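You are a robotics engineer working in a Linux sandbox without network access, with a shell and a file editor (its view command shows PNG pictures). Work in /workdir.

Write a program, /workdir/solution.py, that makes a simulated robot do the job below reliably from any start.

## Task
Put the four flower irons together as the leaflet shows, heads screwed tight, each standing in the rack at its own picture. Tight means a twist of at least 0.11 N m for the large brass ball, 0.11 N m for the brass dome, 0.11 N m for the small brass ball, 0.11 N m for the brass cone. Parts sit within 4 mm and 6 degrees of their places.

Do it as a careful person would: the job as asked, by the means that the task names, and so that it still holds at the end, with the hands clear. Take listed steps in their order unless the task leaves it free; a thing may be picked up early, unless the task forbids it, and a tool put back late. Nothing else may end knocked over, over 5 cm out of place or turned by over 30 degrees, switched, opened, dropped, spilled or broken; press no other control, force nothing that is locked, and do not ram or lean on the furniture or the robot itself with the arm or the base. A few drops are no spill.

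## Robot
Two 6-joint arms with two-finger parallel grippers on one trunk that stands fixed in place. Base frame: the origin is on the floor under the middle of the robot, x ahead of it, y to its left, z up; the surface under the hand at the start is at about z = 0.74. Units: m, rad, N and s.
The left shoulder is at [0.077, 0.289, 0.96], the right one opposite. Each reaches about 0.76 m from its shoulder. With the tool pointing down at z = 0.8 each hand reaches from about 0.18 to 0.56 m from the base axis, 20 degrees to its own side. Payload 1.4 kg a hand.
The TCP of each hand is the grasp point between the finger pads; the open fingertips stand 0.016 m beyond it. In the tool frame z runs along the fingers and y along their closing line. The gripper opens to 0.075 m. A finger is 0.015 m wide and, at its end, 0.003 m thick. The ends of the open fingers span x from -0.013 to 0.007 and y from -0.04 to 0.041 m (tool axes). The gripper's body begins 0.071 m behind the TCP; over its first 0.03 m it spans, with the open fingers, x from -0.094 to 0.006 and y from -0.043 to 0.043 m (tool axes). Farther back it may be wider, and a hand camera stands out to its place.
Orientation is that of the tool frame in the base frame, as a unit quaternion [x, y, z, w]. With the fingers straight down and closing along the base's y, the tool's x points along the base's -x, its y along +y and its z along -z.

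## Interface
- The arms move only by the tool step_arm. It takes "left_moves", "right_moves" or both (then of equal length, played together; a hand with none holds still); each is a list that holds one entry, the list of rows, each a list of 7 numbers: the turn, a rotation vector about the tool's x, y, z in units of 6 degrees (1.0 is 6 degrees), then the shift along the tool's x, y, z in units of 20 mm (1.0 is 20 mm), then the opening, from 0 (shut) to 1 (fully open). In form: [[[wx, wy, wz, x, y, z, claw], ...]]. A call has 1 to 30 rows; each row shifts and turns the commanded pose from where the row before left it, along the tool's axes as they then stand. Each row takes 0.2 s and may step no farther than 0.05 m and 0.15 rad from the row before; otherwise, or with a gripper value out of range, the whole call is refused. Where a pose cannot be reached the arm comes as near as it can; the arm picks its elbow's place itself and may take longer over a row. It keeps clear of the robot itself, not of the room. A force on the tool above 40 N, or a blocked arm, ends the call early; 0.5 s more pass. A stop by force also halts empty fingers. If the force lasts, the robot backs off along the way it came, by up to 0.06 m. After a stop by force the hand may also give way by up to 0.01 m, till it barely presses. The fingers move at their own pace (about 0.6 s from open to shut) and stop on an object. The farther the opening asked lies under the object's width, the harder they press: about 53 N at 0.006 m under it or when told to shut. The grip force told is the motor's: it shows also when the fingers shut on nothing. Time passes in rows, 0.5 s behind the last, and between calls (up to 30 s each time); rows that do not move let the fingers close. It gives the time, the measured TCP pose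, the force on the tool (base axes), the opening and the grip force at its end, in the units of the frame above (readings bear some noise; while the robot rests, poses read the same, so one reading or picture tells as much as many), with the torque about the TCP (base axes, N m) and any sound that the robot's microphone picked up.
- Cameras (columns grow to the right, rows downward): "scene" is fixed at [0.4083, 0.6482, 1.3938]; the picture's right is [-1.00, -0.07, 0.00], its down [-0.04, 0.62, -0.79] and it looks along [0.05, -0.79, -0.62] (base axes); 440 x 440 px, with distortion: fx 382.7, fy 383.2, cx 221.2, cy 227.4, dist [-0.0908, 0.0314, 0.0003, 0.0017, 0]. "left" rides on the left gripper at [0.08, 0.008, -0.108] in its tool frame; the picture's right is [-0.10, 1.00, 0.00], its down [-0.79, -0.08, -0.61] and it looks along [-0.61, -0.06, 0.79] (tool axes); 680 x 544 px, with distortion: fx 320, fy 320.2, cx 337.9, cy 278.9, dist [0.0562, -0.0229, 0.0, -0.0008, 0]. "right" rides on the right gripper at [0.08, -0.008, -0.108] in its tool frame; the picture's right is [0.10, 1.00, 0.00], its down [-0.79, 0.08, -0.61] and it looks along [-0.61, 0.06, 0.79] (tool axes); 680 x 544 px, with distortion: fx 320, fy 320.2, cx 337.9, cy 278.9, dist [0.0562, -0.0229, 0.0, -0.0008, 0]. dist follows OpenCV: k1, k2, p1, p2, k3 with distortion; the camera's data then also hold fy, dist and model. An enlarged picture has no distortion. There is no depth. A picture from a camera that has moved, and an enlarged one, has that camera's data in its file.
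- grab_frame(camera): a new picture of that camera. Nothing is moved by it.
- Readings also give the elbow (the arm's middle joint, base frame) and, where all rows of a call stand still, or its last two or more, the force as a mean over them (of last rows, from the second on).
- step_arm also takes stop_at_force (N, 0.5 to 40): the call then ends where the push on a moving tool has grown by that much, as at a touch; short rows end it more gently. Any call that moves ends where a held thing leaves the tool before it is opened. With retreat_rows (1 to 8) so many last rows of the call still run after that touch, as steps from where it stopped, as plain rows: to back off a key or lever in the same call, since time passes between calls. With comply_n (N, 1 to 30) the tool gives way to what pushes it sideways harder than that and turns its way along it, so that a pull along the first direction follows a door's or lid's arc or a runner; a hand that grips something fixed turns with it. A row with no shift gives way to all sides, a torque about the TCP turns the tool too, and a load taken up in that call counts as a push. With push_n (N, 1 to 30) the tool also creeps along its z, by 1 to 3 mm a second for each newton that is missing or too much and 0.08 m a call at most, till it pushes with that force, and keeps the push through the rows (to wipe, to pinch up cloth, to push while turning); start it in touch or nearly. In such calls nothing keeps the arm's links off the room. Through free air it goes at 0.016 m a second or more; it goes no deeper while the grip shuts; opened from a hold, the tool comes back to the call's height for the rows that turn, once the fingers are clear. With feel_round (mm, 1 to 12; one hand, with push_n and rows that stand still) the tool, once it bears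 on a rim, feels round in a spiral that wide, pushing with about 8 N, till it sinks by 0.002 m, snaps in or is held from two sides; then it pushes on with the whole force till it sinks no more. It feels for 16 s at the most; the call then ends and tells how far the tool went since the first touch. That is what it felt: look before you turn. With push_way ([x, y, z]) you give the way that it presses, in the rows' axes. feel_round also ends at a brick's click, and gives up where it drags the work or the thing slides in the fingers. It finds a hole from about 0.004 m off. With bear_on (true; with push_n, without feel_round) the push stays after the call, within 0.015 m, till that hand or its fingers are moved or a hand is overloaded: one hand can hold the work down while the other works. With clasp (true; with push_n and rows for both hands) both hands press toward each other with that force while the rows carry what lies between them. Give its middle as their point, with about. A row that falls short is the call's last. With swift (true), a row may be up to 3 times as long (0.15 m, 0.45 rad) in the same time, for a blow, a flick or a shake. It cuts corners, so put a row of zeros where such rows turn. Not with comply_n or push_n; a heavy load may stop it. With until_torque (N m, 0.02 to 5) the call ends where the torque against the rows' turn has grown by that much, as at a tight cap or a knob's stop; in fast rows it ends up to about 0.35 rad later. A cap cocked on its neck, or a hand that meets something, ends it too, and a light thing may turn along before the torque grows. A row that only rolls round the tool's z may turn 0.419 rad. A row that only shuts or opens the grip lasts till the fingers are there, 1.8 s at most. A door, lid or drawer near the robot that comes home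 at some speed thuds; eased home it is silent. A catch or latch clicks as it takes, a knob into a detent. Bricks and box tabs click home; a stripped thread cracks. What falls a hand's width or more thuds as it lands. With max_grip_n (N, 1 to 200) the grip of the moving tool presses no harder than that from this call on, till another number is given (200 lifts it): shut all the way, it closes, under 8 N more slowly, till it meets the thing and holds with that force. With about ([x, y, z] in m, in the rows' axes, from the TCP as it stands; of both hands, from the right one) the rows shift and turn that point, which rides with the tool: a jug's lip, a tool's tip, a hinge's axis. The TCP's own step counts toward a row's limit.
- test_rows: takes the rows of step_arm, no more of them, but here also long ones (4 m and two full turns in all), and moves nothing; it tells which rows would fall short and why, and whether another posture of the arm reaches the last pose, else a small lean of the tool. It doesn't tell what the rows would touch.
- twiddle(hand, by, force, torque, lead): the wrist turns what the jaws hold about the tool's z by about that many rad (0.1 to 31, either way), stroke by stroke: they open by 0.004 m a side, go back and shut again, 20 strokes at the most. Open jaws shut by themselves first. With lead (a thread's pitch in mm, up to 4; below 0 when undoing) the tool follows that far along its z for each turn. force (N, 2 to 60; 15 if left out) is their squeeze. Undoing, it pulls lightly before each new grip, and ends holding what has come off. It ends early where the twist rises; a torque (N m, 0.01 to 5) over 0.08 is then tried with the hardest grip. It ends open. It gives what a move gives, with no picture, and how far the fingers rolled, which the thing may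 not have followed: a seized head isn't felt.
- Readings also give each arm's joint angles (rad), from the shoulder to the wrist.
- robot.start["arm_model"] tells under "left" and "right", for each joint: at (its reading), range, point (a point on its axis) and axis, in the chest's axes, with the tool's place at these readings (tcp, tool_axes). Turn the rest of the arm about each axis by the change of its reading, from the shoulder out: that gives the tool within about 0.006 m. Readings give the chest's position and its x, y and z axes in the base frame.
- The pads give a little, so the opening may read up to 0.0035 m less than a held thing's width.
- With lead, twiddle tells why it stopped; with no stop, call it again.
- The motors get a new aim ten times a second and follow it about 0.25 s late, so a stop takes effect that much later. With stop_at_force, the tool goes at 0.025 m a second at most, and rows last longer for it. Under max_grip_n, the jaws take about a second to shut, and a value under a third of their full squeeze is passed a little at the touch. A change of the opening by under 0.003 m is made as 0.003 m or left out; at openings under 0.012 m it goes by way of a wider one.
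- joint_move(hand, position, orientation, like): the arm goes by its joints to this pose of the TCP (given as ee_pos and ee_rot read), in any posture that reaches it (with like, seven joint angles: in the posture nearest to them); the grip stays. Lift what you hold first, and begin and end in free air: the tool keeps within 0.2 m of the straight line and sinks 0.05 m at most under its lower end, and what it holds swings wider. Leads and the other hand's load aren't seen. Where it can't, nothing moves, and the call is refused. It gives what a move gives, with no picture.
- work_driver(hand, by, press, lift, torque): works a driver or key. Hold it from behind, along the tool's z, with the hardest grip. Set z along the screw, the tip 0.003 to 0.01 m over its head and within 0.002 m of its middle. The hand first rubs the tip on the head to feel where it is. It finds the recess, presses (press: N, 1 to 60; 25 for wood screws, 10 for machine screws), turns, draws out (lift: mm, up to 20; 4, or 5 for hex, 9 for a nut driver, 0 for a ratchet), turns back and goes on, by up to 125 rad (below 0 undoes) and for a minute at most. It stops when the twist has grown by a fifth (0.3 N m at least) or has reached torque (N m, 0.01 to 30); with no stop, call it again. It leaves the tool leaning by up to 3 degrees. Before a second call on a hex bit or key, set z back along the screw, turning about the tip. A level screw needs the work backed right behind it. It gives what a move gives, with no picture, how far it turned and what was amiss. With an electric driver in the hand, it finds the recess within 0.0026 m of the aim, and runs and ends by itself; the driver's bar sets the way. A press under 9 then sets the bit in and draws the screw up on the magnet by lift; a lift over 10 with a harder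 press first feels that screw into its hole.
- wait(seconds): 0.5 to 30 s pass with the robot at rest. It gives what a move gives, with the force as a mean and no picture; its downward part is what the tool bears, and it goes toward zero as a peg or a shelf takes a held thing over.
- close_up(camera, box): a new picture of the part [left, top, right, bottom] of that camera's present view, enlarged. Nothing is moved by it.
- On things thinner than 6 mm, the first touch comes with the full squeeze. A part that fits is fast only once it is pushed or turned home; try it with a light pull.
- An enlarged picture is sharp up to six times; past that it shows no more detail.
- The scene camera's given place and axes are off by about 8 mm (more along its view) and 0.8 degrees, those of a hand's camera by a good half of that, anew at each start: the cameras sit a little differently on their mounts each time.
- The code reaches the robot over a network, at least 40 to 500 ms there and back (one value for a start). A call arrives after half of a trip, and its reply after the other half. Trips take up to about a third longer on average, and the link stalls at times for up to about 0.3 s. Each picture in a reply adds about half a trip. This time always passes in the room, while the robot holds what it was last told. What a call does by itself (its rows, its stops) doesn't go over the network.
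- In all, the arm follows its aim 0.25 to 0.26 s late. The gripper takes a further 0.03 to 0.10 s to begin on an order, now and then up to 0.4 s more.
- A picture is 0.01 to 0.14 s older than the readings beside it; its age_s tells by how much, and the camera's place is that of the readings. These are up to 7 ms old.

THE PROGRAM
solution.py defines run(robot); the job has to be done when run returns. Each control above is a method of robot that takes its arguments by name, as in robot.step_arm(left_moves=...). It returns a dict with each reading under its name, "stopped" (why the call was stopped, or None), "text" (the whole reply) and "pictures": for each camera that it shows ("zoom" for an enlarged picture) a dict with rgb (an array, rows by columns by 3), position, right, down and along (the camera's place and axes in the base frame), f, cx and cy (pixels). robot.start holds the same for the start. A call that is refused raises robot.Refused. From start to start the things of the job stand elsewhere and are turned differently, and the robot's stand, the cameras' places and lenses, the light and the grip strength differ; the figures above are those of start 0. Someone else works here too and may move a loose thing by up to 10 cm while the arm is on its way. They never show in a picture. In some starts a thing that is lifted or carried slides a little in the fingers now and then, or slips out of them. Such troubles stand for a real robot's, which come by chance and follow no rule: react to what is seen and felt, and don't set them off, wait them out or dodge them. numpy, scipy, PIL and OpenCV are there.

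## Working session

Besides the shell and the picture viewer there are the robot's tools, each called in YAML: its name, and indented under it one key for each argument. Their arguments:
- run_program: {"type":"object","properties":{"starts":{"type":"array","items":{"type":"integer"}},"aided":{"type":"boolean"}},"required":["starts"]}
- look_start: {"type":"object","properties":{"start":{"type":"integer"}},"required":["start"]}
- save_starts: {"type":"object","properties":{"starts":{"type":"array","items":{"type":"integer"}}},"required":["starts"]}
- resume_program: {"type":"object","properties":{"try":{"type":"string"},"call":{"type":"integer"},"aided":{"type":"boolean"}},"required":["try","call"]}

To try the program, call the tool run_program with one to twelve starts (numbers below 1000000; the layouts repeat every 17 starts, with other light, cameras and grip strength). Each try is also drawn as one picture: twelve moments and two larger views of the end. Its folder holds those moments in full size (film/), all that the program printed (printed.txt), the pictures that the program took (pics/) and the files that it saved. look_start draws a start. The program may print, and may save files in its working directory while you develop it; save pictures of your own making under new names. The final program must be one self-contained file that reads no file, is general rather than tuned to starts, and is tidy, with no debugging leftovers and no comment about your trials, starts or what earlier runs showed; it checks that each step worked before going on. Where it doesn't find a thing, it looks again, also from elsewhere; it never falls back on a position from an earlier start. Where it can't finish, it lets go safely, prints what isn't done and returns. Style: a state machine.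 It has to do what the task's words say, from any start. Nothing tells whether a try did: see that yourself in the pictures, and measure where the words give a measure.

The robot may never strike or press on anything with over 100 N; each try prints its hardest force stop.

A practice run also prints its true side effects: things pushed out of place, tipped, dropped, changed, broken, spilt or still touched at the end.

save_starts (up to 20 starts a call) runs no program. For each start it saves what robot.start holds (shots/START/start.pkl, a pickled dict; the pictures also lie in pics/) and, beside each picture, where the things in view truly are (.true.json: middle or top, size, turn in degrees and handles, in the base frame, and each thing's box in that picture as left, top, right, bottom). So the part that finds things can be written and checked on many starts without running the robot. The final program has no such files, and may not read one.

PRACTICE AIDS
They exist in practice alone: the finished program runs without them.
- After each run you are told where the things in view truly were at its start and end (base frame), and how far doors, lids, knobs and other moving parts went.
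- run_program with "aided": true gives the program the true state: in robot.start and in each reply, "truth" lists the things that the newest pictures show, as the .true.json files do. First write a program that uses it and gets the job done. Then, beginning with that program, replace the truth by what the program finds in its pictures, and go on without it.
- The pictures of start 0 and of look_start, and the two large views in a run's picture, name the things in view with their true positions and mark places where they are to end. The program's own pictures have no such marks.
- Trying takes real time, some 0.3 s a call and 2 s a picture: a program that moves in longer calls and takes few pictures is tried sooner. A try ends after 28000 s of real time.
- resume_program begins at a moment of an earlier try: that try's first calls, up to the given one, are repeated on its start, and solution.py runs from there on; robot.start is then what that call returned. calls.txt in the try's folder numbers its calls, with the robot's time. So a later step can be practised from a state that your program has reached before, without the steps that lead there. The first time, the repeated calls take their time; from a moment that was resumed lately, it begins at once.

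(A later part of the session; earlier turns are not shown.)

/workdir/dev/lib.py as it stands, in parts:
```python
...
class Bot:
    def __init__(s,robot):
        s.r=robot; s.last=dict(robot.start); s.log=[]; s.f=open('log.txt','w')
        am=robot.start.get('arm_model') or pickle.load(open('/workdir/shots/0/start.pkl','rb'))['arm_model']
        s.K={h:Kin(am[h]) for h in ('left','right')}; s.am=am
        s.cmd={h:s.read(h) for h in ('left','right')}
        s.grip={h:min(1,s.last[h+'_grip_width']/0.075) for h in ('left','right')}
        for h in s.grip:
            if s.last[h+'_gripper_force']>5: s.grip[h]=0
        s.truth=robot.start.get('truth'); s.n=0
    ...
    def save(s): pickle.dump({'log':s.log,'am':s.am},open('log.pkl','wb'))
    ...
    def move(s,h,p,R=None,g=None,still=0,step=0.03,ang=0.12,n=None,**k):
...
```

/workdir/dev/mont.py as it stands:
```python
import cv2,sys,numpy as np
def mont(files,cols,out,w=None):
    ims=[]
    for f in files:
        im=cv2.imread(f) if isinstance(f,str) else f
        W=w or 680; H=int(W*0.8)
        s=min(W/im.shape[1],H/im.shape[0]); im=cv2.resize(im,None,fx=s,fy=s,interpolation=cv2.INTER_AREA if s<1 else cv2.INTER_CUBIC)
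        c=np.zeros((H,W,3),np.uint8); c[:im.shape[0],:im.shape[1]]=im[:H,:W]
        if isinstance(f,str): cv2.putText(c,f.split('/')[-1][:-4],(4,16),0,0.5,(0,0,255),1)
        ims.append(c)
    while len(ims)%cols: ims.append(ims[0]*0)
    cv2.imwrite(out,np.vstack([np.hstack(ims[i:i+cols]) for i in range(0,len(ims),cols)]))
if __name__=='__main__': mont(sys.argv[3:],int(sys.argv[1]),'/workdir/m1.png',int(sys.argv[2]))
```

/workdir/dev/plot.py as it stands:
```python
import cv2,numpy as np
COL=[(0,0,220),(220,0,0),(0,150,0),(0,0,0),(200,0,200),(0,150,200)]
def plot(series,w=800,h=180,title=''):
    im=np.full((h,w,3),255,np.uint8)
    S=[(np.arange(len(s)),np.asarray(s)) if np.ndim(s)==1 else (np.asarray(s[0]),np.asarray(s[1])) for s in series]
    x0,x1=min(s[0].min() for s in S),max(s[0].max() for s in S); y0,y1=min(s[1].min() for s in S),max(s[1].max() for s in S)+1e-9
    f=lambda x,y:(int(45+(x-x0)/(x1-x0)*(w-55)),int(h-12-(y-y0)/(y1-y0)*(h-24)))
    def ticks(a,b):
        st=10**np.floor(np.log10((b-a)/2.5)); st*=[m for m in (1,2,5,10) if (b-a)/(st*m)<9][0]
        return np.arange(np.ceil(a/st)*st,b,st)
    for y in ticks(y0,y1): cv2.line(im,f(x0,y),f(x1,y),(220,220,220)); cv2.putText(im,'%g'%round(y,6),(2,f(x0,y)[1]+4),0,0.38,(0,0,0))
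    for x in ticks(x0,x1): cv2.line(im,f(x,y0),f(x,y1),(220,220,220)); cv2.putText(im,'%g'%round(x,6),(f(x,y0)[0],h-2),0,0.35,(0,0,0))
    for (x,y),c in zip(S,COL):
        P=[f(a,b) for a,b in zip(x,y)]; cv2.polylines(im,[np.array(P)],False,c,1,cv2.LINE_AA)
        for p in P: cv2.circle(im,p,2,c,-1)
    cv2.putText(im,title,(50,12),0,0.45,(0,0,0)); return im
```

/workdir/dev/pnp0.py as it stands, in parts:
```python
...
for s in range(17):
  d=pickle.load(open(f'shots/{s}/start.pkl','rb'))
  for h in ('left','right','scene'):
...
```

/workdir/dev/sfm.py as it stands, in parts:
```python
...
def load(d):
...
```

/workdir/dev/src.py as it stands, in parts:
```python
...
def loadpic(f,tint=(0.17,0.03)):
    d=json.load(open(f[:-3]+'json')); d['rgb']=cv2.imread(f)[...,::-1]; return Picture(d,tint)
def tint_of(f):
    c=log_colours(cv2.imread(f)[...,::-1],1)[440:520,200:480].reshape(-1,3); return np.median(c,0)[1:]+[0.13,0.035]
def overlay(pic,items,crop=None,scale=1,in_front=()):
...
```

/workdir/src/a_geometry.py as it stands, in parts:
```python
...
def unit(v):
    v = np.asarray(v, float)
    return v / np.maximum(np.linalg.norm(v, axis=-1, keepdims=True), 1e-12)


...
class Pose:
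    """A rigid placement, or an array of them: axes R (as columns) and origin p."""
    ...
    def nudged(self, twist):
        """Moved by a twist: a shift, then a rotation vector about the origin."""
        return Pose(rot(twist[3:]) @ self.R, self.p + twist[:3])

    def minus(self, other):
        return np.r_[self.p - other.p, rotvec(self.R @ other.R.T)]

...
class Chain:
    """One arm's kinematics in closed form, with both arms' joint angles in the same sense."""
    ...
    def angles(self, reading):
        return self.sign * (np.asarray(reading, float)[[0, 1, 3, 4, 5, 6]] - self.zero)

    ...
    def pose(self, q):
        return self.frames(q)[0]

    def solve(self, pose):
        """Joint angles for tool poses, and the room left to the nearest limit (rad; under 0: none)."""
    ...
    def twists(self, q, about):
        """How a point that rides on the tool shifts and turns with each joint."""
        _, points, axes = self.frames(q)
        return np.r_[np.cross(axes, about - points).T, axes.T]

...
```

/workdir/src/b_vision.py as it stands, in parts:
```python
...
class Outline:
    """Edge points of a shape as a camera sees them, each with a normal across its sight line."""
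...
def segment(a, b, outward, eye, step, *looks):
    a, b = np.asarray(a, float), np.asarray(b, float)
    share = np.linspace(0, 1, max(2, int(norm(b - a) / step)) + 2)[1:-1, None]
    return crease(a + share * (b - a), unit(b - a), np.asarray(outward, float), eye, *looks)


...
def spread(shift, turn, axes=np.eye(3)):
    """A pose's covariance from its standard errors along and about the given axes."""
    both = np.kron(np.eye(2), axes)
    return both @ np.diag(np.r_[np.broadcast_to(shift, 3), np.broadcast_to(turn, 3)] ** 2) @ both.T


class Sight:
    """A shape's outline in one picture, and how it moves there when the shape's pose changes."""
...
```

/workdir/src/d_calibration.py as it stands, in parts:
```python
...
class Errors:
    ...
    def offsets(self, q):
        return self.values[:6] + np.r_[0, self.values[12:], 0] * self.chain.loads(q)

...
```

View /workdir/m1.png

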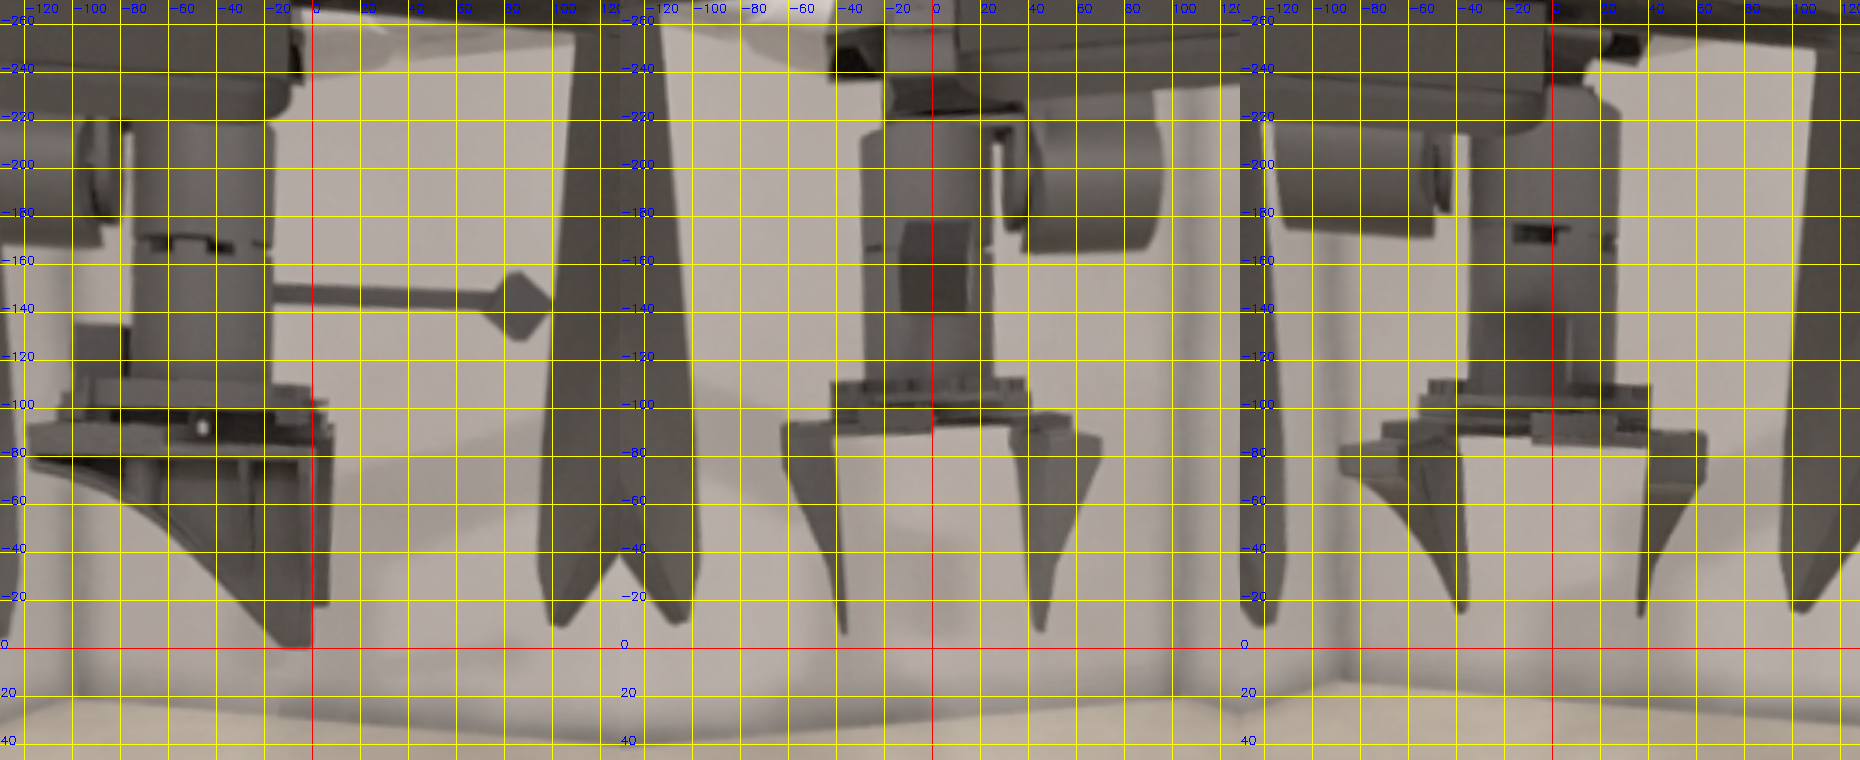

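```bash
cd /workdir && cat > dev/t_fric2.py <<'EOF'
import sys; sys.path.insert(0,'/workdir/dev')
from src import *
np.set_printoptions(precision=2)
for c,d in enumerate(('runs/007_start5','runs/007_start0')):
    L=pickle.load(open(d+'/log.pkl','rb')); ch=Chain(L['am']['right'],np.array([0,0,0.96]))
    Q=[];Cm=[];T=[];E=[]
    for r in L['log'][1:85]:
        q=ch.angles(r['right_joint angles']); p,R=r['cmd']['right']
        Q.append(q); Cm.append(ch.solve(Pose(R,p))[0]); T.append(ch.twists(q,np.array(r['right_ee_pos'])).T@np.r_[r['right_force'],r['right_torque']]); E.append(ch.pose(q).p-r['right_ee_pos'])
    Q=np.array(Q);Cm=np.array(Cm);T=np.array(T); e=(Cm-Q)*1e3
    print('FK-told',np.mean(E,0)*1e3,np.std(E,0)*1e3)
    for j in range(6):
        A=np.c_[T[:,j],np.arange(len(T))<42,np.arange(len(T))>=42]; k=np.linalg.lstsq(A,e[:,j],rcond=None)[0]
        dq=np.diff(Q[:,j])*1e3; mv=np.abs(dq)>1.5
        print(j,'k',k,'std e %.1f res %.1f'%(e[:,j].std(),(e[:,j]-A@k).std()),'Trange',T[:,j].min().round(2),T[:,j].max().round(2),'moved+ %.1f %.1f'%(e[1:,j][dq>1.5].mean(),e[1:,j][dq>1.5].std()),'moved- %.1f %.1f'%(e[1:,j][dq<-1.5].mean(),e[1:,j][dq<-1.5].std()),'min/max',e[:,j].min().round(1),e[:,j].max().round(1))
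    print(L['log'][5]['text'])
EOF
python3 dev/t_fric2.py
```

```text
FK-told [ 0.01 -0.08  0.02] [0.22 0.24 0.29]
0 k [-5.74 -2.04 -1.24] std e 3.2 res 2.8 Trange -0.5 0.67 moved+ 0.5 2.6 moved- -3.4 2.4 min/max -7.8 4.6
1 k [-2.52  1.7   2.96] std e 5.6 res 5.5 Trange -1.04 1.85 moved+ 6.1 4.1 moved- -2.4 3.8 min/max -9.8 13.6
2 k [-0.93 -2.63 -3.48] std e 4.0 res 3.9 Trange -2.33 2.28 moved+ -1.4 3.6 moved- -5.2 3.7 min/max -12.3 5.5
3 k [0.87 1.65 2.62] std e 4.3 res 4.2 Trange -1.62 1.58 moved+ 4.0 3.8 moved- -0.5 3.2 min/max -7.1 11.4
4 k [-0.86 -3.64 -0.29] std e 4.9 res 4.6 Trange -0.27 0.26 moved+ 0.7 4.1 moved- -4.8 4.4 min/max -13.8 7.4
5 k [-33.5   -1.18  -1.86] std e 5.0 res 4.4 Trange -0.2 0.22 moved+ 2.6 2.9 moved- -5.2 3.1 min/max -11.7 8.6
time_s: 8.8
left_ee_pos: [0.2509, 0.452, 0.9792]
left_ee_rot: [-0.259, 0.966, 0.005, -0.003]
left_force: [0.3, 0.3, 0.3]
left_torque: [0.06, 0.02, 0.04]
left_grip_width: 0.075
left_gripper_force: 0.0
left_joint angles: [-0.642, 0.059, 0.0, 1.768, 1.316, 1.583, -0.119]
left_elbow: [0.0889, 0.3211, 1.2238]
right_ee_pos: [0.5019, -0.1452, 0.9299]
right_ee_rot: [-0.16, 0.849, 0.1, 0.493]
right_force: [0.3, 0.7, -0.6]
right_torque: [0.01, -0.05, -0.06]
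right_grip_width: 0.075
right_gripper_force: 0.0
right_joint angles: [0.318, 0.178, 0.0, 2.187, -0.278, 1.51, -0.019]
right_elbow: [0.124, -0.2789, 1.22]
right joints allow a turn about the tool's z of: [2.094, -2.094]
chest position: [0.0, 0.0003, 0.96]
chest axes: [[1.0, 0.0, 0.0], [0.0, 1.0, 0.0], [0.0, 0.0, 1.0]]
FK-told [ 0.   -0.07 -0.  ] [0.24 0.26 0.32]
0 k [-1.95  0.15  0.61] std e 3.0 res 3.0 Trange -0.44 0.58 moved+ 1.9 2.6 moved- -1.1 2.6 min/max -6.8 8.0
1 k [ 0.43 -1.79 -0.34] std e 5.9 res 5.9 Trange -1.48 1.5 moved+ 3.7 4.3 moved- -6.6 2.4 min/max -10.9 8.7
2 k [-2.01 -0.07 -1.2 ] std e 4.3 res 3.8 Trange -1.78 2.3 moved+ 1.7 2.4 moved- -3.9 2.8 min/max -10.1 8.4
3 k [0.76 1.08 0.61] std e 4.9 res 4.9 Trange -1.45 1.48 moved+ 4.1 3.4 moved- -2.2 4.3 min/max -8.1 13.9
4 k [ 4.23 -0.52 -0.44] std e 3.7 res 3.7 Trange -0.34 0.3 moved+ 1.7 2.6 moved- -2.4 3.6 min/max -8.9 7.8
5 k [-29.88  -0.5    0.48] std e 4.6 res 3.9 Trange -0.24 0.25 moved+ 3.3 3.2 moved- -2.9 3.8 min/max -7.9 10.4
time_s: 10.5
left_ee_pos: [0.2513, 0.4519, 0.979]
left_ee_rot: [-0.26, 0.966, 0.007, 0.001]
left_force: [0.0, 0.2, 0.9]
left_torque: [0.06, 0.02, 0.03]
left_grip_width: 0.075
left_gripper_force: 0.0
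left_joint angles: [-0.642, 0.054, 0.0, 1.773, 1.309, 1.583, -0.117]
left_elbow: [0.0872, 0.32, 1.2241]
right_ee_pos: [0.5012, -0.1448, 0.9292]
right_ee_rot: [-0.161, 0.849, 0.102, 0.492]
right_force: [-5.7, -2.2, -0.2]
right_torque: [0.14, -0.12, -0.07]
right_grip_width: 0.075
right_gripper_force: 0.0
right_joint angles: [0.318, 0.178, 0.0, 2.19, -0.278, 1.504, -0.021]
right_elbow: [0.1229, -0.279, 1.22]
right joints allow a turn about the tool's z of: [2.094, -2.094]
chest position: [0.0, 0.0, 0.96]
chest axes: [[1.0, 0.0, 0.0], [0.0, 1.0, 0.0], [0.0, 0.0, 1.0]]
```

```bash
cd /workdir && cat > solution.py <<'EOF'
import sys; sys.path.insert(0,'/workdir/dev')
from lib import *
import src as S
def run(robot):
    b=Bot(robot)
    C={h:S.Chain(b.am[h],np.array([0,0,0.96])) for h in ('left','right')}
    def qmove(h,q,still=0,**k):
        P=C[h].pose(q); return b.move(h,P.p,P.R,still=still,**k)
    h,p,R='right',np.array([0.54,-0.15,0.93]),pose(17,60)
    b.move(h,p,R)
    q0,_=C[h].solve(S.Pose(R,p))
    for k in list(range(1,31))+list(range(29,-1,-1)):
        qmove(h,q0+k*0.001)
    for n in (1,6):
        for i in range(8):
            b.move(h,p+[0,0,0.012],R,n=n); b.move(h,p,R,n=n)
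    for k in range(1,21): b.move(h,p-[0,0,0.001*k],R)
    b.save()
EOF
cat > dev/t_fric.py <<'EOF'
import sys; sys.path.insert(0,'/workdir/dev')
from src import *
from plot import plot
cols=[]
for c,d in enumerate(sys.argv[1:]):
    L=pickle.load(open(d+'/log.pkl','rb')); ch=Chain(L['am']['right'],np.array([0,0,0.96]))
    Q=[];Cm=[];E=[]
    for r in L['log']:
        q=ch.angles(r['right_joint angles']); p,R=r['cmd']['right']
        Q.append(q); Cm.append(ch.solve(Pose(R,p))[0]); E.append(r['right_ee_pos']-p)
    Q=np.array(Q);Cm=np.array(Cm); ims=[]
    for j in range(6):
        base=Cm[0,j]
        ims.append(plot([(Cm[:,j]-base)*1e3,(Q[:,j]-base)*1e3,(Cm-Q)[:,j]*1e3],title='j%d'%j,h=160))
    ims.append(plot(list(np.array(E).T*1e3)))
    cols.append(np.vstack(ims))
cv2.imwrite('m2.png',np.hstack(cols))
EOF
```

```text
(no output)
```

run_program:
  starts: [5,2]

```text
start 5: the program ran to its end; ended at 111 s after 113 calls; force stops 0; side effects: none; picture: runs/008_start5/film.png
truly, at the start (base frame, m): iron rack middle [0.546, 0.019, 0.764], turned -96.0 degrees; iron handle middle [0.379, 0.261, 0.757], turned -90.0 degrees; heat guard middle [0.322, -0.009, 0.757], turned -101.0 degrees; iron handle middle [0.379, 0.206, 0.757], turned -90.0 degrees; heat guard middle [0.306, -0.152, 0.757], turned -71.0 degrees; iron handle middle [0.379, 0.154, 0.757], turned -90.0 degrees; heat guard middle [0.328, -0.265, 0.757], turned 95.0 degrees; iron handle middle [0.379, 0.099, 0.757], turned -90.0 degrees; heat guard middle [0.264, -0.038, 0.757], turned 162.0 degrees; large brass ball middle [0.393, 0.008, 0.754], turned -175.0 degrees; brass dome middle [0.299, -0.096, 0.755], turned 32.0 degrees; small brass ball middle [0.41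, -0.18, 0.757], turned -146.0 degrees; brass cone middle [0.586, -0.216, 0.749], turned 179.0 degrees; handle rest middle [0.358, 0.18, 0.745], turned -90.0 degrees; peg board middle [0.409, -0.163, 0.748], turned -94.0 degrees; stem sleeve middle [0.314, 0.4, 0.759], turned -90.0 degrees
truly, at the end (base frame, m): iron rack middle [0.546, 0.019, 0.764], turned -96.0 degrees; iron handle middle [0.379, 0.261, 0.757], turned -90.0 degrees; heat guard middle [0.322, -0.009, 0.757], turned -101.0 degrees; iron handle middle [0.379, 0.206, 0.757], turned -90.0 degrees; heat guard middle [0.306, -0.152, 0.757], turned -71.0 degrees; iron handle middle [0.379, 0.154, 0.757], turned -90.0 degrees; heat guard middle [0.328, -0.265, 0.757], turned 95.0 degrees; iron handle middle [0.379, 0.099, 0.757], turned -90.0 degrees; heat guard middle [0.264, -0.038, 0.757], turned 162.0 degrees; large brass ball middle [0.393, 0.008, 0.754], turned -175.0 degrees; brass dome middle [0.299, -0.096, 0.755], turned 32.0 degrees; small brass ball middle [0.41, -0.18, 0.757], turned -146.0 degrees; brass cone middle [0.586, -0.216, 0.749], turned 179.0 degrees; peg board middle [0.409, -0.163, 0.748], turned -94.0 degrees; handle rest middle [0.358, 0.18, 0.745], turned -90.0 degrees; leaflet middle [0.782, 0.012, 0.873], turned -83.0 degrees

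start 2: the program ran to its end; ended at 120 s after 113 calls; force stops 0; side effects: none; picture: runs/008_start2/film.png
truly, at the start (base frame, m): iron rack middle [0.6, -0.061, 0.764], turned -99.0 degrees; iron handle middle [0.449, 0.218, 0.757], turned -96.0 degrees; heat guard middle [0.328, -0.191, 0.757], turned -119.0 degrees; iron handle middle [0.443, 0.164, 0.757], turned -96.0 degrees; heat guard middle [0.321, 0.048, 0.757], turned -167.0 degrees; iron handle middle [0.438, 0.112, 0.757], turned -96.0 degrees; heat guard middle [0.378, -0.043, 0.757], turned 42.0 degrees; iron handle middle [0.433, 0.057, 0.757], turned -96.0 degrees; heat guard middle [0.564, -0.283, 0.757], turned -65.0 degrees; large brass ball middle [0.383, -0.11, 0.754], turned 135.0 degrees; brass dome middle [0.529, -0.44, 0.755], turned -28.0 degrees; small brass ball middle [0.37, -0.217, 0.749], turned -160.0 degrees; brass cone middle [0.455, -0.004, 0.749], turned -17.0 degrees; handle rest middle [0.42, 0.14, 0.745], turned -96.0 degrees; peg board middle [0.468, -0.21, 0.748], turned -90.0 degrees; stem sleeve middle [0.364, 0.35, 0.759], turned -90.0 degrees
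truly, at the end (base frame, m): iron rack middle [0.6, -0.061, 0.764], turned -99.0 degrees; iron handle middle [0.449, 0.218, 0.757], turned -96.0 degrees; heat guard middle [0.328, -0.191, 0.757], turned -119.0 degrees; iron handle middle [0.443, 0.164, 0.757], turned -96.0 degrees; heat guard middle [0.321, 0.048, 0.757], turned -167.0 degrees; iron handle middle [0.438, 0.112, 0.757], turned -96.0 degrees; heat guard middle [0.378, -0.043, 0.757], turned 42.0 degrees; iron handle middle [0.433, 0.057, 0.757], turned -96.0 degrees; heat guard middle [0.564, -0.283, 0.757], turned -65.0 degrees; large brass ball middle [0.383, -0.11, 0.754], turned 135.0 degrees; brass dome middle [0.529, -0.44, 0.755], turned -28.0 degrees; small brass ball middle [0.37, -0.217, 0.749], turned -160.0 degrees; brass cone middle [0.455, -0.004, 0.749], turned -17.0 degrees; peg board middle [0.468, -0.21, 0.748], turned -90.0 degrees; handle rest middle [0.42, 0.14, 0.745], turned -96.0 degrees; stem sleeve middle [0.364, 0.35, 0.759], turned -90.0 degrees
```

```bash
cd /workdir && python3 dev/t_fric.py runs/008_start5 runs/008_start2
```

```text
(no output)
```

View /workdir/m2.png

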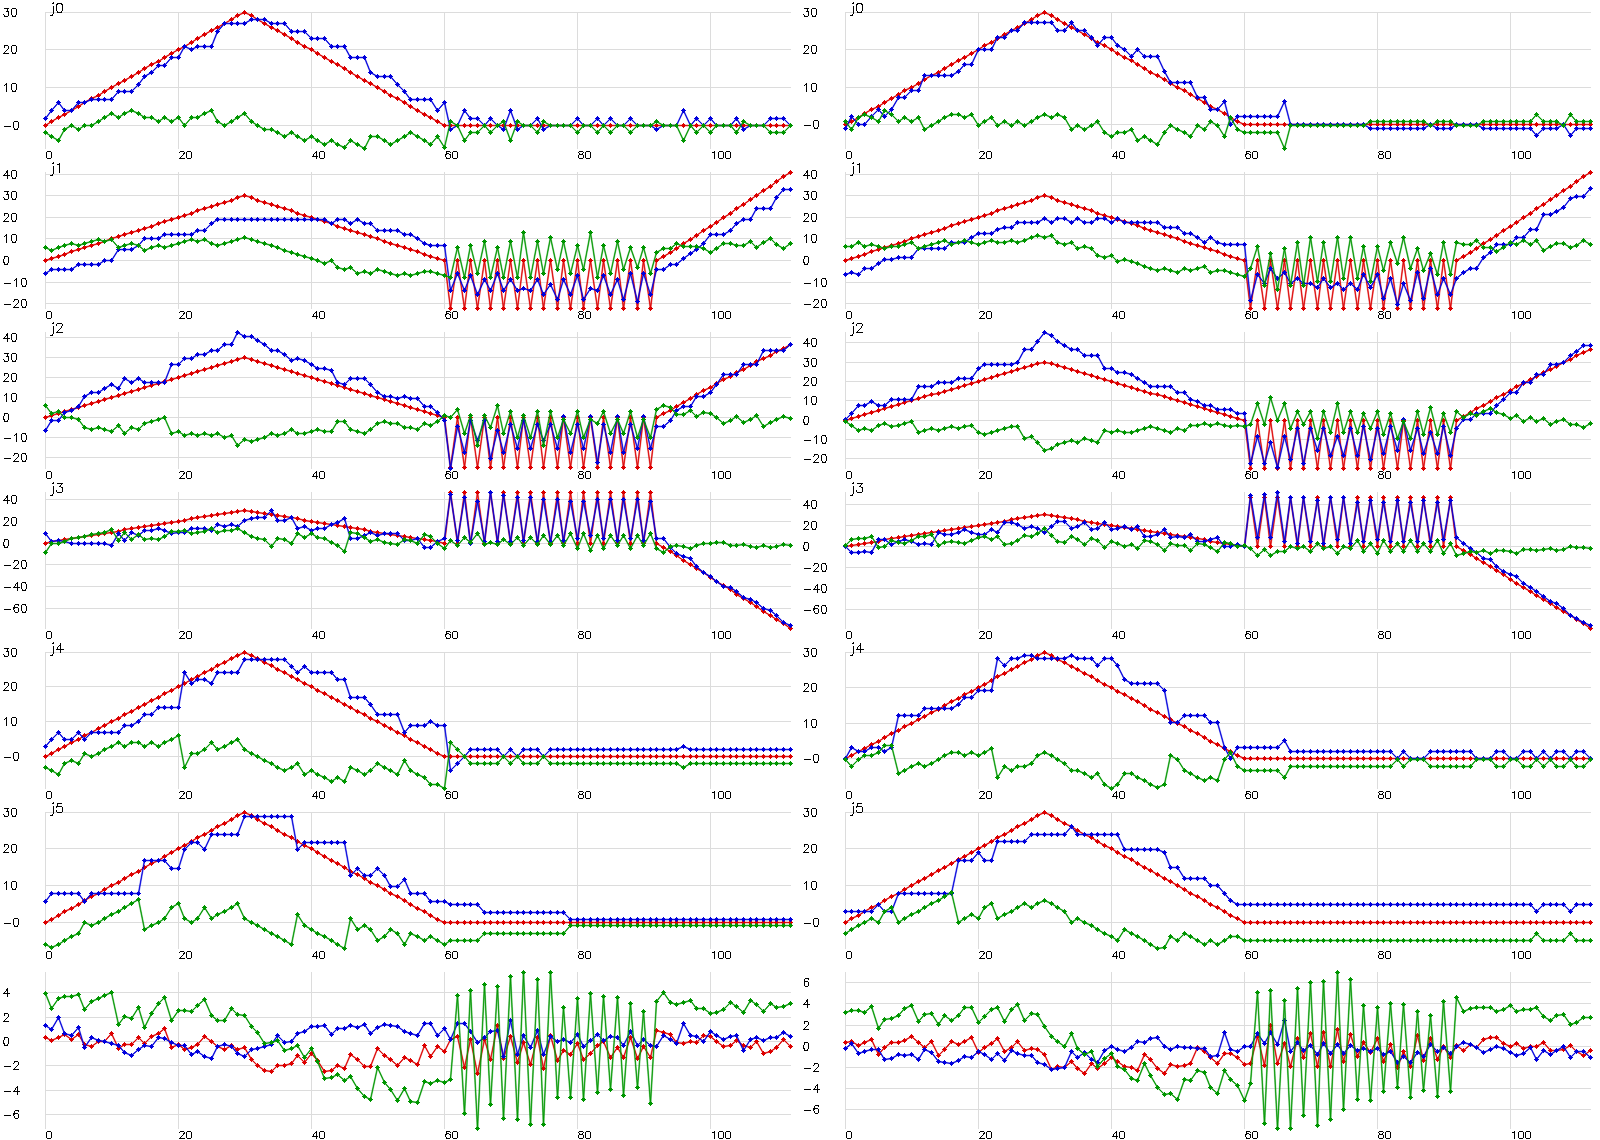

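```bash
cd /workdir && cat > /tmp/q.py <<'EOF'
import sys; sys.path.insert(0,'/workdir/dev')
from src import *
for d in ('runs/008_start5','runs/007_start0'):
    L=pickle.load(open(d+'/log.pkl','rb')); ch=Chain(L['am']['right'],np.array([0,0,0.96]))
    Q=np.array([r['right_joint angles'] for r in L['log']])
    for j in (0,1,3,4,5,6):
        st=np.arange(0.0012,0.003,0.000001); a=np.abs(np.exp(2j*np.pi*np.unique(Q[:,j])[:,None]/st).mean(0)); k=a.argmax()
        print(j,st[k],a[k].round(2),np.angle(np.exp(2j*np.pi*np.unique(Q[:,j])/st[k]).mean()).round(2),np.unique(Q[:,j])[:22])
EOF
python3 /tmp/q.py
```

```text
0 0.0017489999999999537 0.52 -2.49 [0.304 0.305 0.307 0.309 0.311 0.312 0.314 0.316 0.318 0.319 0.321 0.323 0.325 0.326 0.328 0.33  0.332 0.333]
1 0.002341999999999904 0.58 0.08 [0.278 0.279 0.281 0.283 0.284 0.286 0.288 0.29  0.291 0.293 0.295 0.297 0.298 0.3   0.302 0.304 0.305 0.307 0.309 0.311 0.314 0.316]
3 0.002347999999999903 0.54 -2.24 [2.004 2.007 2.009 2.012 2.014 2.018 2.023 2.025 2.026 2.028 2.03  2.032 2.033 2.035 2.039 2.04  2.042 2.044 2.046 2.047 2.049 2.051]
4 0.0023429999999999038 0.56 0.19 [-0.307 -0.304 -0.298 -0.293 -0.291 -0.286 -0.283 -0.281 -0.276 -0.272 -0.271 -0.267 -0.262 -0.258 -0.253 -0.246 -0.244 -0.241 -0.236 -0.234 -0.232 -0.23 ]
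5 0.002341999999999904 0.52 -0.58 [1.574 1.576 1.578 1.58  1.581 1.583 1.585 1.587 1.588 1.59  1.592 1.593 1.595 1.599 1.6   1.602 1.604 1.606]
6 0.0023459999999999037 0.67 0.34 [0.005 0.007 0.009 0.01  0.012 0.014 0.016 0.017 0.019 0.021 0.024 0.026 0.028 0.033]
0 0.002340999999999904 0.61 0.32 [0.098 0.099 0.113 0.115 0.117 0.122 0.124 0.126 0.127 0.129 0.131 0.134 0.136 0.138 0.14  0.141 0.145 0.152 0.162 0.304 0.307 0.314]
1 0.002341999999999904 0.6 0.11 [-0.119 -0.117  0.148  0.15   0.152  0.154  0.155  0.157  0.159  0.161  0.162  0.164  0.166  0.168  0.169  0.173  0.176  0.178  0.188  0.269  0.298  0.307]
3 0.001744999999999954 0.57 1.19 [0.901 0.902 0.927 1.201 1.255 1.271 1.55  1.655 1.66  1.663 1.667 1.669 1.67  1.672 1.677 1.681 1.682 1.684 1.686 1.688 1.689 1.691]
4 0.002341999999999904 0.53 -0.42 [-0.325 -0.321 -0.319 -0.312 -0.305 -0.297 -0.295 -0.291 -0.288 -0.286 -0.284 -0.283 -0.281 -0.279 -0.278 -0.274 -0.267 -0.262 -0.255 -0.248 -0.239 -0.213]
5 0.002335999999999904 0.56 -2.42 [0.546 0.55  1.504 1.515 1.527 1.536 1.541 1.543 1.545 1.55  1.552 1.553 1.555 1.557 1.559 1.56  1.562 1.566 1.567 1.569 1.571 1.573]
6 0.002341999999999904 0.56 -0.13 [-1.353 -1.344 -1.262 -1.251 -0.023 -0.021 -0.019 -0.017 -0.016 -0.012 -0.01  -0.007 -0.003 -0.002  0.     0.002  0.005  0.007  0.009  0.016  0.023  0.024]
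```

```bash
cd /workdir && cat > dev/refine.py <<'EOF'
from src import *
from scipy.spatial import cKDTree
def refine(make,params,sigma,obs,iters=4,reach=(5,4,3,3,3,3,3,3),delta=0.15,verbose=True):
    """obs: list of dict(pic,pose,cov,[group],[arg],[front]); pose per group is free, each picture adds a twist with prior cov."""
    p=np.array(params,float); p0=p.copy(); sigma=np.broadcast_to(sigma,p.shape).astype(float)
    groups=sorted({o['group'] for o in obs if 'group' in o})
    G={g:[o for o in obs if o.get('group')==g][0]['pose'] for g in groups}
    for o in obs: o.setdefault('tw',np.zeros(6))
    n=len(p); N=n+6*len(groups)
    for it in range(iters):
        A=np.zeros((N,N)); b=np.zeros(N); A[:n,:n]=np.diag(sigma**-2.); b[:n]=-(p-p0)/sigma**2
        for k in range(len(groups)): A[n+6*k:n+6*k+6,n+6*k:n+6*k+6]+=np.diag([1e2]*3+[1e0]*3)
        keep=[]; sup=[]; cache={}
        def shapes(arg):
            if arg not in cache: cache[arg]=[make(p,*arg)]+[make(p+delta*np.eye(n)[k],*arg) for k in range(n)]
            return cache[arg]
        for o in obs:
            S=shapes(o.get('arg',())); sh=S[0]
            base=G[o['group']] if 'group' in o else o['pose']; C=Pose(p=sh.middle)
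            pose=(base@C).nudged(o['tw'])@C.inv(); piv=pose.at(sh.middle); o['now']=pose; o['shape']=sh
            s=Sight(o['pic'],sh,pose,piv,o.get('front',()),5)
            if len(s.uv)<8: continue
            gap,found=s.offsets(reach[it]); w=found*s.edge.weight/(1+(gap/(0.3*reach[it]))**2)*min(1,60/len(gap))/0.5**2
            sup.append(np.mean(found&(np.abs(gap)<1.5))); o['sup']=sup[-1]
            Jp=np.zeros((len(gap),N))
            def disp(shape):
                t=Sight(o['pic'],shape,pose,piv,(),1.5)
                d,i=cKDTree(np.c_[t.uv,12*t.normal]).query(np.c_[s.uv,12*s.normal])
                return ((t.uv[i]-s.uv)*unit(t.normal[i]+s.normal)).sum(1)
            d0=disp(sh)
            for k in range(n):
                if sigma[k]>1e-3: Jp[:,k]=np.clip((disp(S[k+1])-d0)/delta,-40,40)
            if 'group' in o: k=groups.index(o['group']); Jp[:,n+6*k:n+6*k+6]=s.slope
            K=np.linalg.inv(o['cov']); Jt=s.slope
            Htt=(Jt.T*w)@Jt+K; Htp=(Jt.T*w)@Jp; bt=(Jt.T*w)@gap-K@o['tw']
            Hi=np.linalg.inv(Htt)
            A+=(Jp.T*w)@Jp-Htp.T@Hi@Htp; b+=(Jp.T*w)@gap-Htp.T@Hi@bt; keep.append((o,Hi,Htp,bt))
        x=np.linalg.solve(A,b); p=p+x[:n]
        for k,g in enumerate(groups):
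            C=Pose(p=sh.middle); G[g]=(G[g]@C).nudged(x[n+6*k:n+6*k+6])@C.inv()
        for o,Hi,Htp,bt in keep: o['tw']=o['tw']+Hi@(bt-Htp@x)
        if verbose: print(it,'sup %.2f'%np.mean(sup),p.round(2).tolist(),flush=True)
    print('sd',np.sqrt(np.diag(np.linalg.inv(A))[:n]).round(2).tolist())
    return p,G
EOF
cat > dev/t_fing.py <<'EOF'
import sys; sys.path.insert(0,'/workdir/dev')
from refine import *
class Fingers:
    middle,radius=np.zeros(3),0.06
    def __init__(s,edge,width): s.edge=np.array(edge)*MM; s.width=width
    def outline(s,eye,step):
        edge = Outline(np.zeros((0, 3)), np.zeros((0, 3)), "grey")
        for side in (1,-1):
            P=(s.edge+EY*s.width/2)*[1,side,1]
            for a,b in zip(P,P[1:]): edge+=segment(a,b,side*np.cross(a-eye,b-a),eye,step,'grey',1)
        return edge
def edge(p): return [(p[0],p[1],-48),(p[0],p[2],-35),(p[0],p[3],-15),(p[0],p[4],0),(p[0],p[5],14.5),(p[0],0.5,16),(p[6],0,16),(p[7],p[11]*0.3,-5),(p[8],p[11]*0.6,-25),(p[9],p[11],-40),(p[10],p[11]*1.2,-47)]
make=lambda p,w: Fingers(edge(p),w)
p=[6,21,15,8,4.5,3,-6,-24,-43,-62,-74,0]
obs=[]
for s in range(17):
    st=pickle.load(open(f'shots/{s}/start.pkl','rb'))
    for h in HANDS:
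        f=f'shots/{s}/pics/000_{h}.png'; pic=loadpic(f,tint_of(f)); ch=Chain(st['arm_model'][h],np.array([0,0,0.96]))
        T=Pose(ch.pose(ch.angles(st[h+'_joint angles'])).R,st[h+'_ee_pos']); pic.pose=T.inv()@pic.told
        if s==0: print(pic.pose.p,pic.pose.R)
        obs.append(dict(pic=pic,pose=Pose(),cov=spread(4*MM,0.8*DEG),arg=(0.075,)))
for rep in range(2):
  for o in obs:
    F=fit(make(p,0.075),Pose(),o['cov'],[o['pic']]); o['tw']=F.pose.minus(Pose())
  p,_=refine(make,p,[2,3,3,3,3,1,3,5,5,5,5,2],obs,3)
print(np.array([np.r_[o['tw']*[1e3,1e3,1e3,57,57,57],o['sup']] for o in obs]).round(1))
T=np.array([o['tw']*[1e3,1e3,1e3,57,57,57] for o in obs]); print(T.mean(0),T.std(0)); print(np.round(edge(p),1).tolist())
mont([overlay(o['pic'],[(o['shape'],o['now'])],crop=20,scale=2) for o in obs[:6]],2,'m1.png',900)
EOF
time python3 dev/t_fing.py
```

```text
[ 0.0807  0.0072 -0.1075] [[-0.0972 -0.7876 -0.6085]
 [ 0.9953 -0.0781 -0.0579]
 [-0.0019 -0.6112  0.7915]]
[ 0.08   -0.0072 -0.108 ] [[ 0.0976 -0.7875 -0.6085]
 [ 0.9952  0.0762  0.0609]
 [-0.0016 -0.6116  0.7912]]
0 sup 0.69 [6.49, 22.29, 16.93, 8.44, 5.15, 2.93, -4.81, -23.81, -37.35, -66.68, -76.95, 1.38]
1 sup 0.77 [6.66, 21.82, 16.67, 8.3, 5.14, 2.99, -4.49, -25.38, -40.6, -73.57, -86.12, 2.59]
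2 sup 0.76 [6.85, 21.79, 16.67, 8.29, 5.15, 3.0, -4.29, -26.11, -42.2, -77.34, -90.21, 3.26]
sd [0.62, 0.16, 0.14, 0.09, 0.06, 0.06, 0.63, 0.63, 0.71, 1.15, 1.2, 0.15]
0 sup 0.76 [6.77, 21.66, 16.57, 8.26, 5.15, 3.04, -4.38, -27.72, -45.13, -83.75, -98.19, 4.33]
1 sup 0.75 [6.94, 21.67, 16.58, 8.26, 5.15, 3.04, -4.3, -28.4, -46.71, -87.63, -102.25, 4.97]
2 sup 0.74 [7.01, 21.74, 16.64, 8.29, 5.16, 3.04, -4.29, -28.65, -47.44, -89.0, -103.46, 5.25]
sd [0.62, 0.17, 0.14, 0.09, 0.06, 0.07, 0.63, 0.64, 0.73, 1.23, 1.25, 0.17]
[[ 7.1 -5.7 -2.9  0.9 -0.6  1.2  0.7]
 [-0.4  4.3  3.9 -0.6 -0.4 -1.3  0.8]
 [-1.9 -2.8  0.6  0.6 -0.3  0.   0.8]
 [-2.2  6.6  1.3 -1.1 -0.6 -1.2  0.8]
 [-2.1  1.2  0.9  0.4 -0.7  0.4  0.7]
 [ 2.2  2.2  0.9 -1.2 -0.6 -0.1  0.8]
 [-0.9  2.5  2.4  0.2 -0.6  0.3  0.7]
 [ 0.4  5.4  4.6 -0.8 -0.6 -1.8  0.8]
 [ 4.2  1.  -1.7  0.1 -0.5 -0.2  0.7]
 [-7.4  2.2  3.3 -0.2 -0.5 -0.6  0.8]
 [-5.7  2.4  3.6  0.2 -0.8  0.5  0.7]
 [ 0.4  2.1 -1.5 -0.4 -1.1 -0.3  0.7]
 [-3.6  1.4  7.7  0.7 -0.6  0.1  0.7]
 [ 1.1 -2.3 -3.  -0.2 -0.6 -0.8  0.7]
 [ 2.  -5.1 -6.8  0.4 -0.7  1.3  0.7]
 [-0.4  2.5  3.8 -0.2 -0.7 -1.1  0.8]
 [ 5.   3.6 -3.7  0.5 -1.3  0.5  0.7]
 [ 3.8 -2.   0.5 -0.7 -0.5 -0.2  0.7]
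 [ 0.5  2.  -2.9  0.3 -0.9  0.3  0.7]
 [ 1.6  6.4  4.4 -0.8 -0.5 -0.8  0.7]
 [-1.6 -6.   3.6  0.5 -0.4  1.2  0.7]
 [-4.4 -1.5  0.1  0.5 -0.6 -0.6  0.8]
 [-3.1  3.   3.3 -0.2 -0.9  0.2  0.7]
 [-4.7 -3.4 -2.7 -0.5 -0.4 -0.   0.8]
 [ 5.7  0.4 -2.6  0.5 -0.7  0.8  0.6]
 [ 1.3  1.5  2.9 -0.1 -0.6 -1.   0.7]
 [ 2.7  0.3  0.7  0.2 -1.   1.1  0.6]
 [-5.6 -3.5  1.9 -0.2 -0.4  0.4  0.8]
 [-0.2  1.3 -5.   0.5 -1.   0.7  0.8]
 [-4.9 -1.2  2.3 -0.8 -0.5 -0.9  0.8]
 [ 0.5 -4.2 -4.9  0.7 -1.1  0.9  0.7]
 [-1.8 -0.6  2.8  0.  -0.8 -0.4  0.8]
 [-2.  -0.8  4.   0.2 -1.   0.6  0.7]
 [-3.5 -3.2  2.4  0.3 -0.6  0.   0.8]]
[-0.5179  0.2878  0.7072 -0.0048 -0.6816 -0.0124] [3.4139 3.2819 3.2992 0.5419 0.228  0.7763]
[[7.0, 21.7, -48.0], [7.0, 16.6, -35.0], [7.0, 8.3, -15.0], [7.0, 5.2, 0.0], [7.0, 3.0, 14.5], [7.0, 0.5, 16.0], [-4.3, 0.0, 16.0], [-28.6, 1.6, -5.0], [-47.4, 3.2, -25.0], [-89.0, 5.3, -40.0], [-103.5, 6.3, -47.0]]
real	0m14.370s
user	0m18.972s
sys	0m0.872s
```

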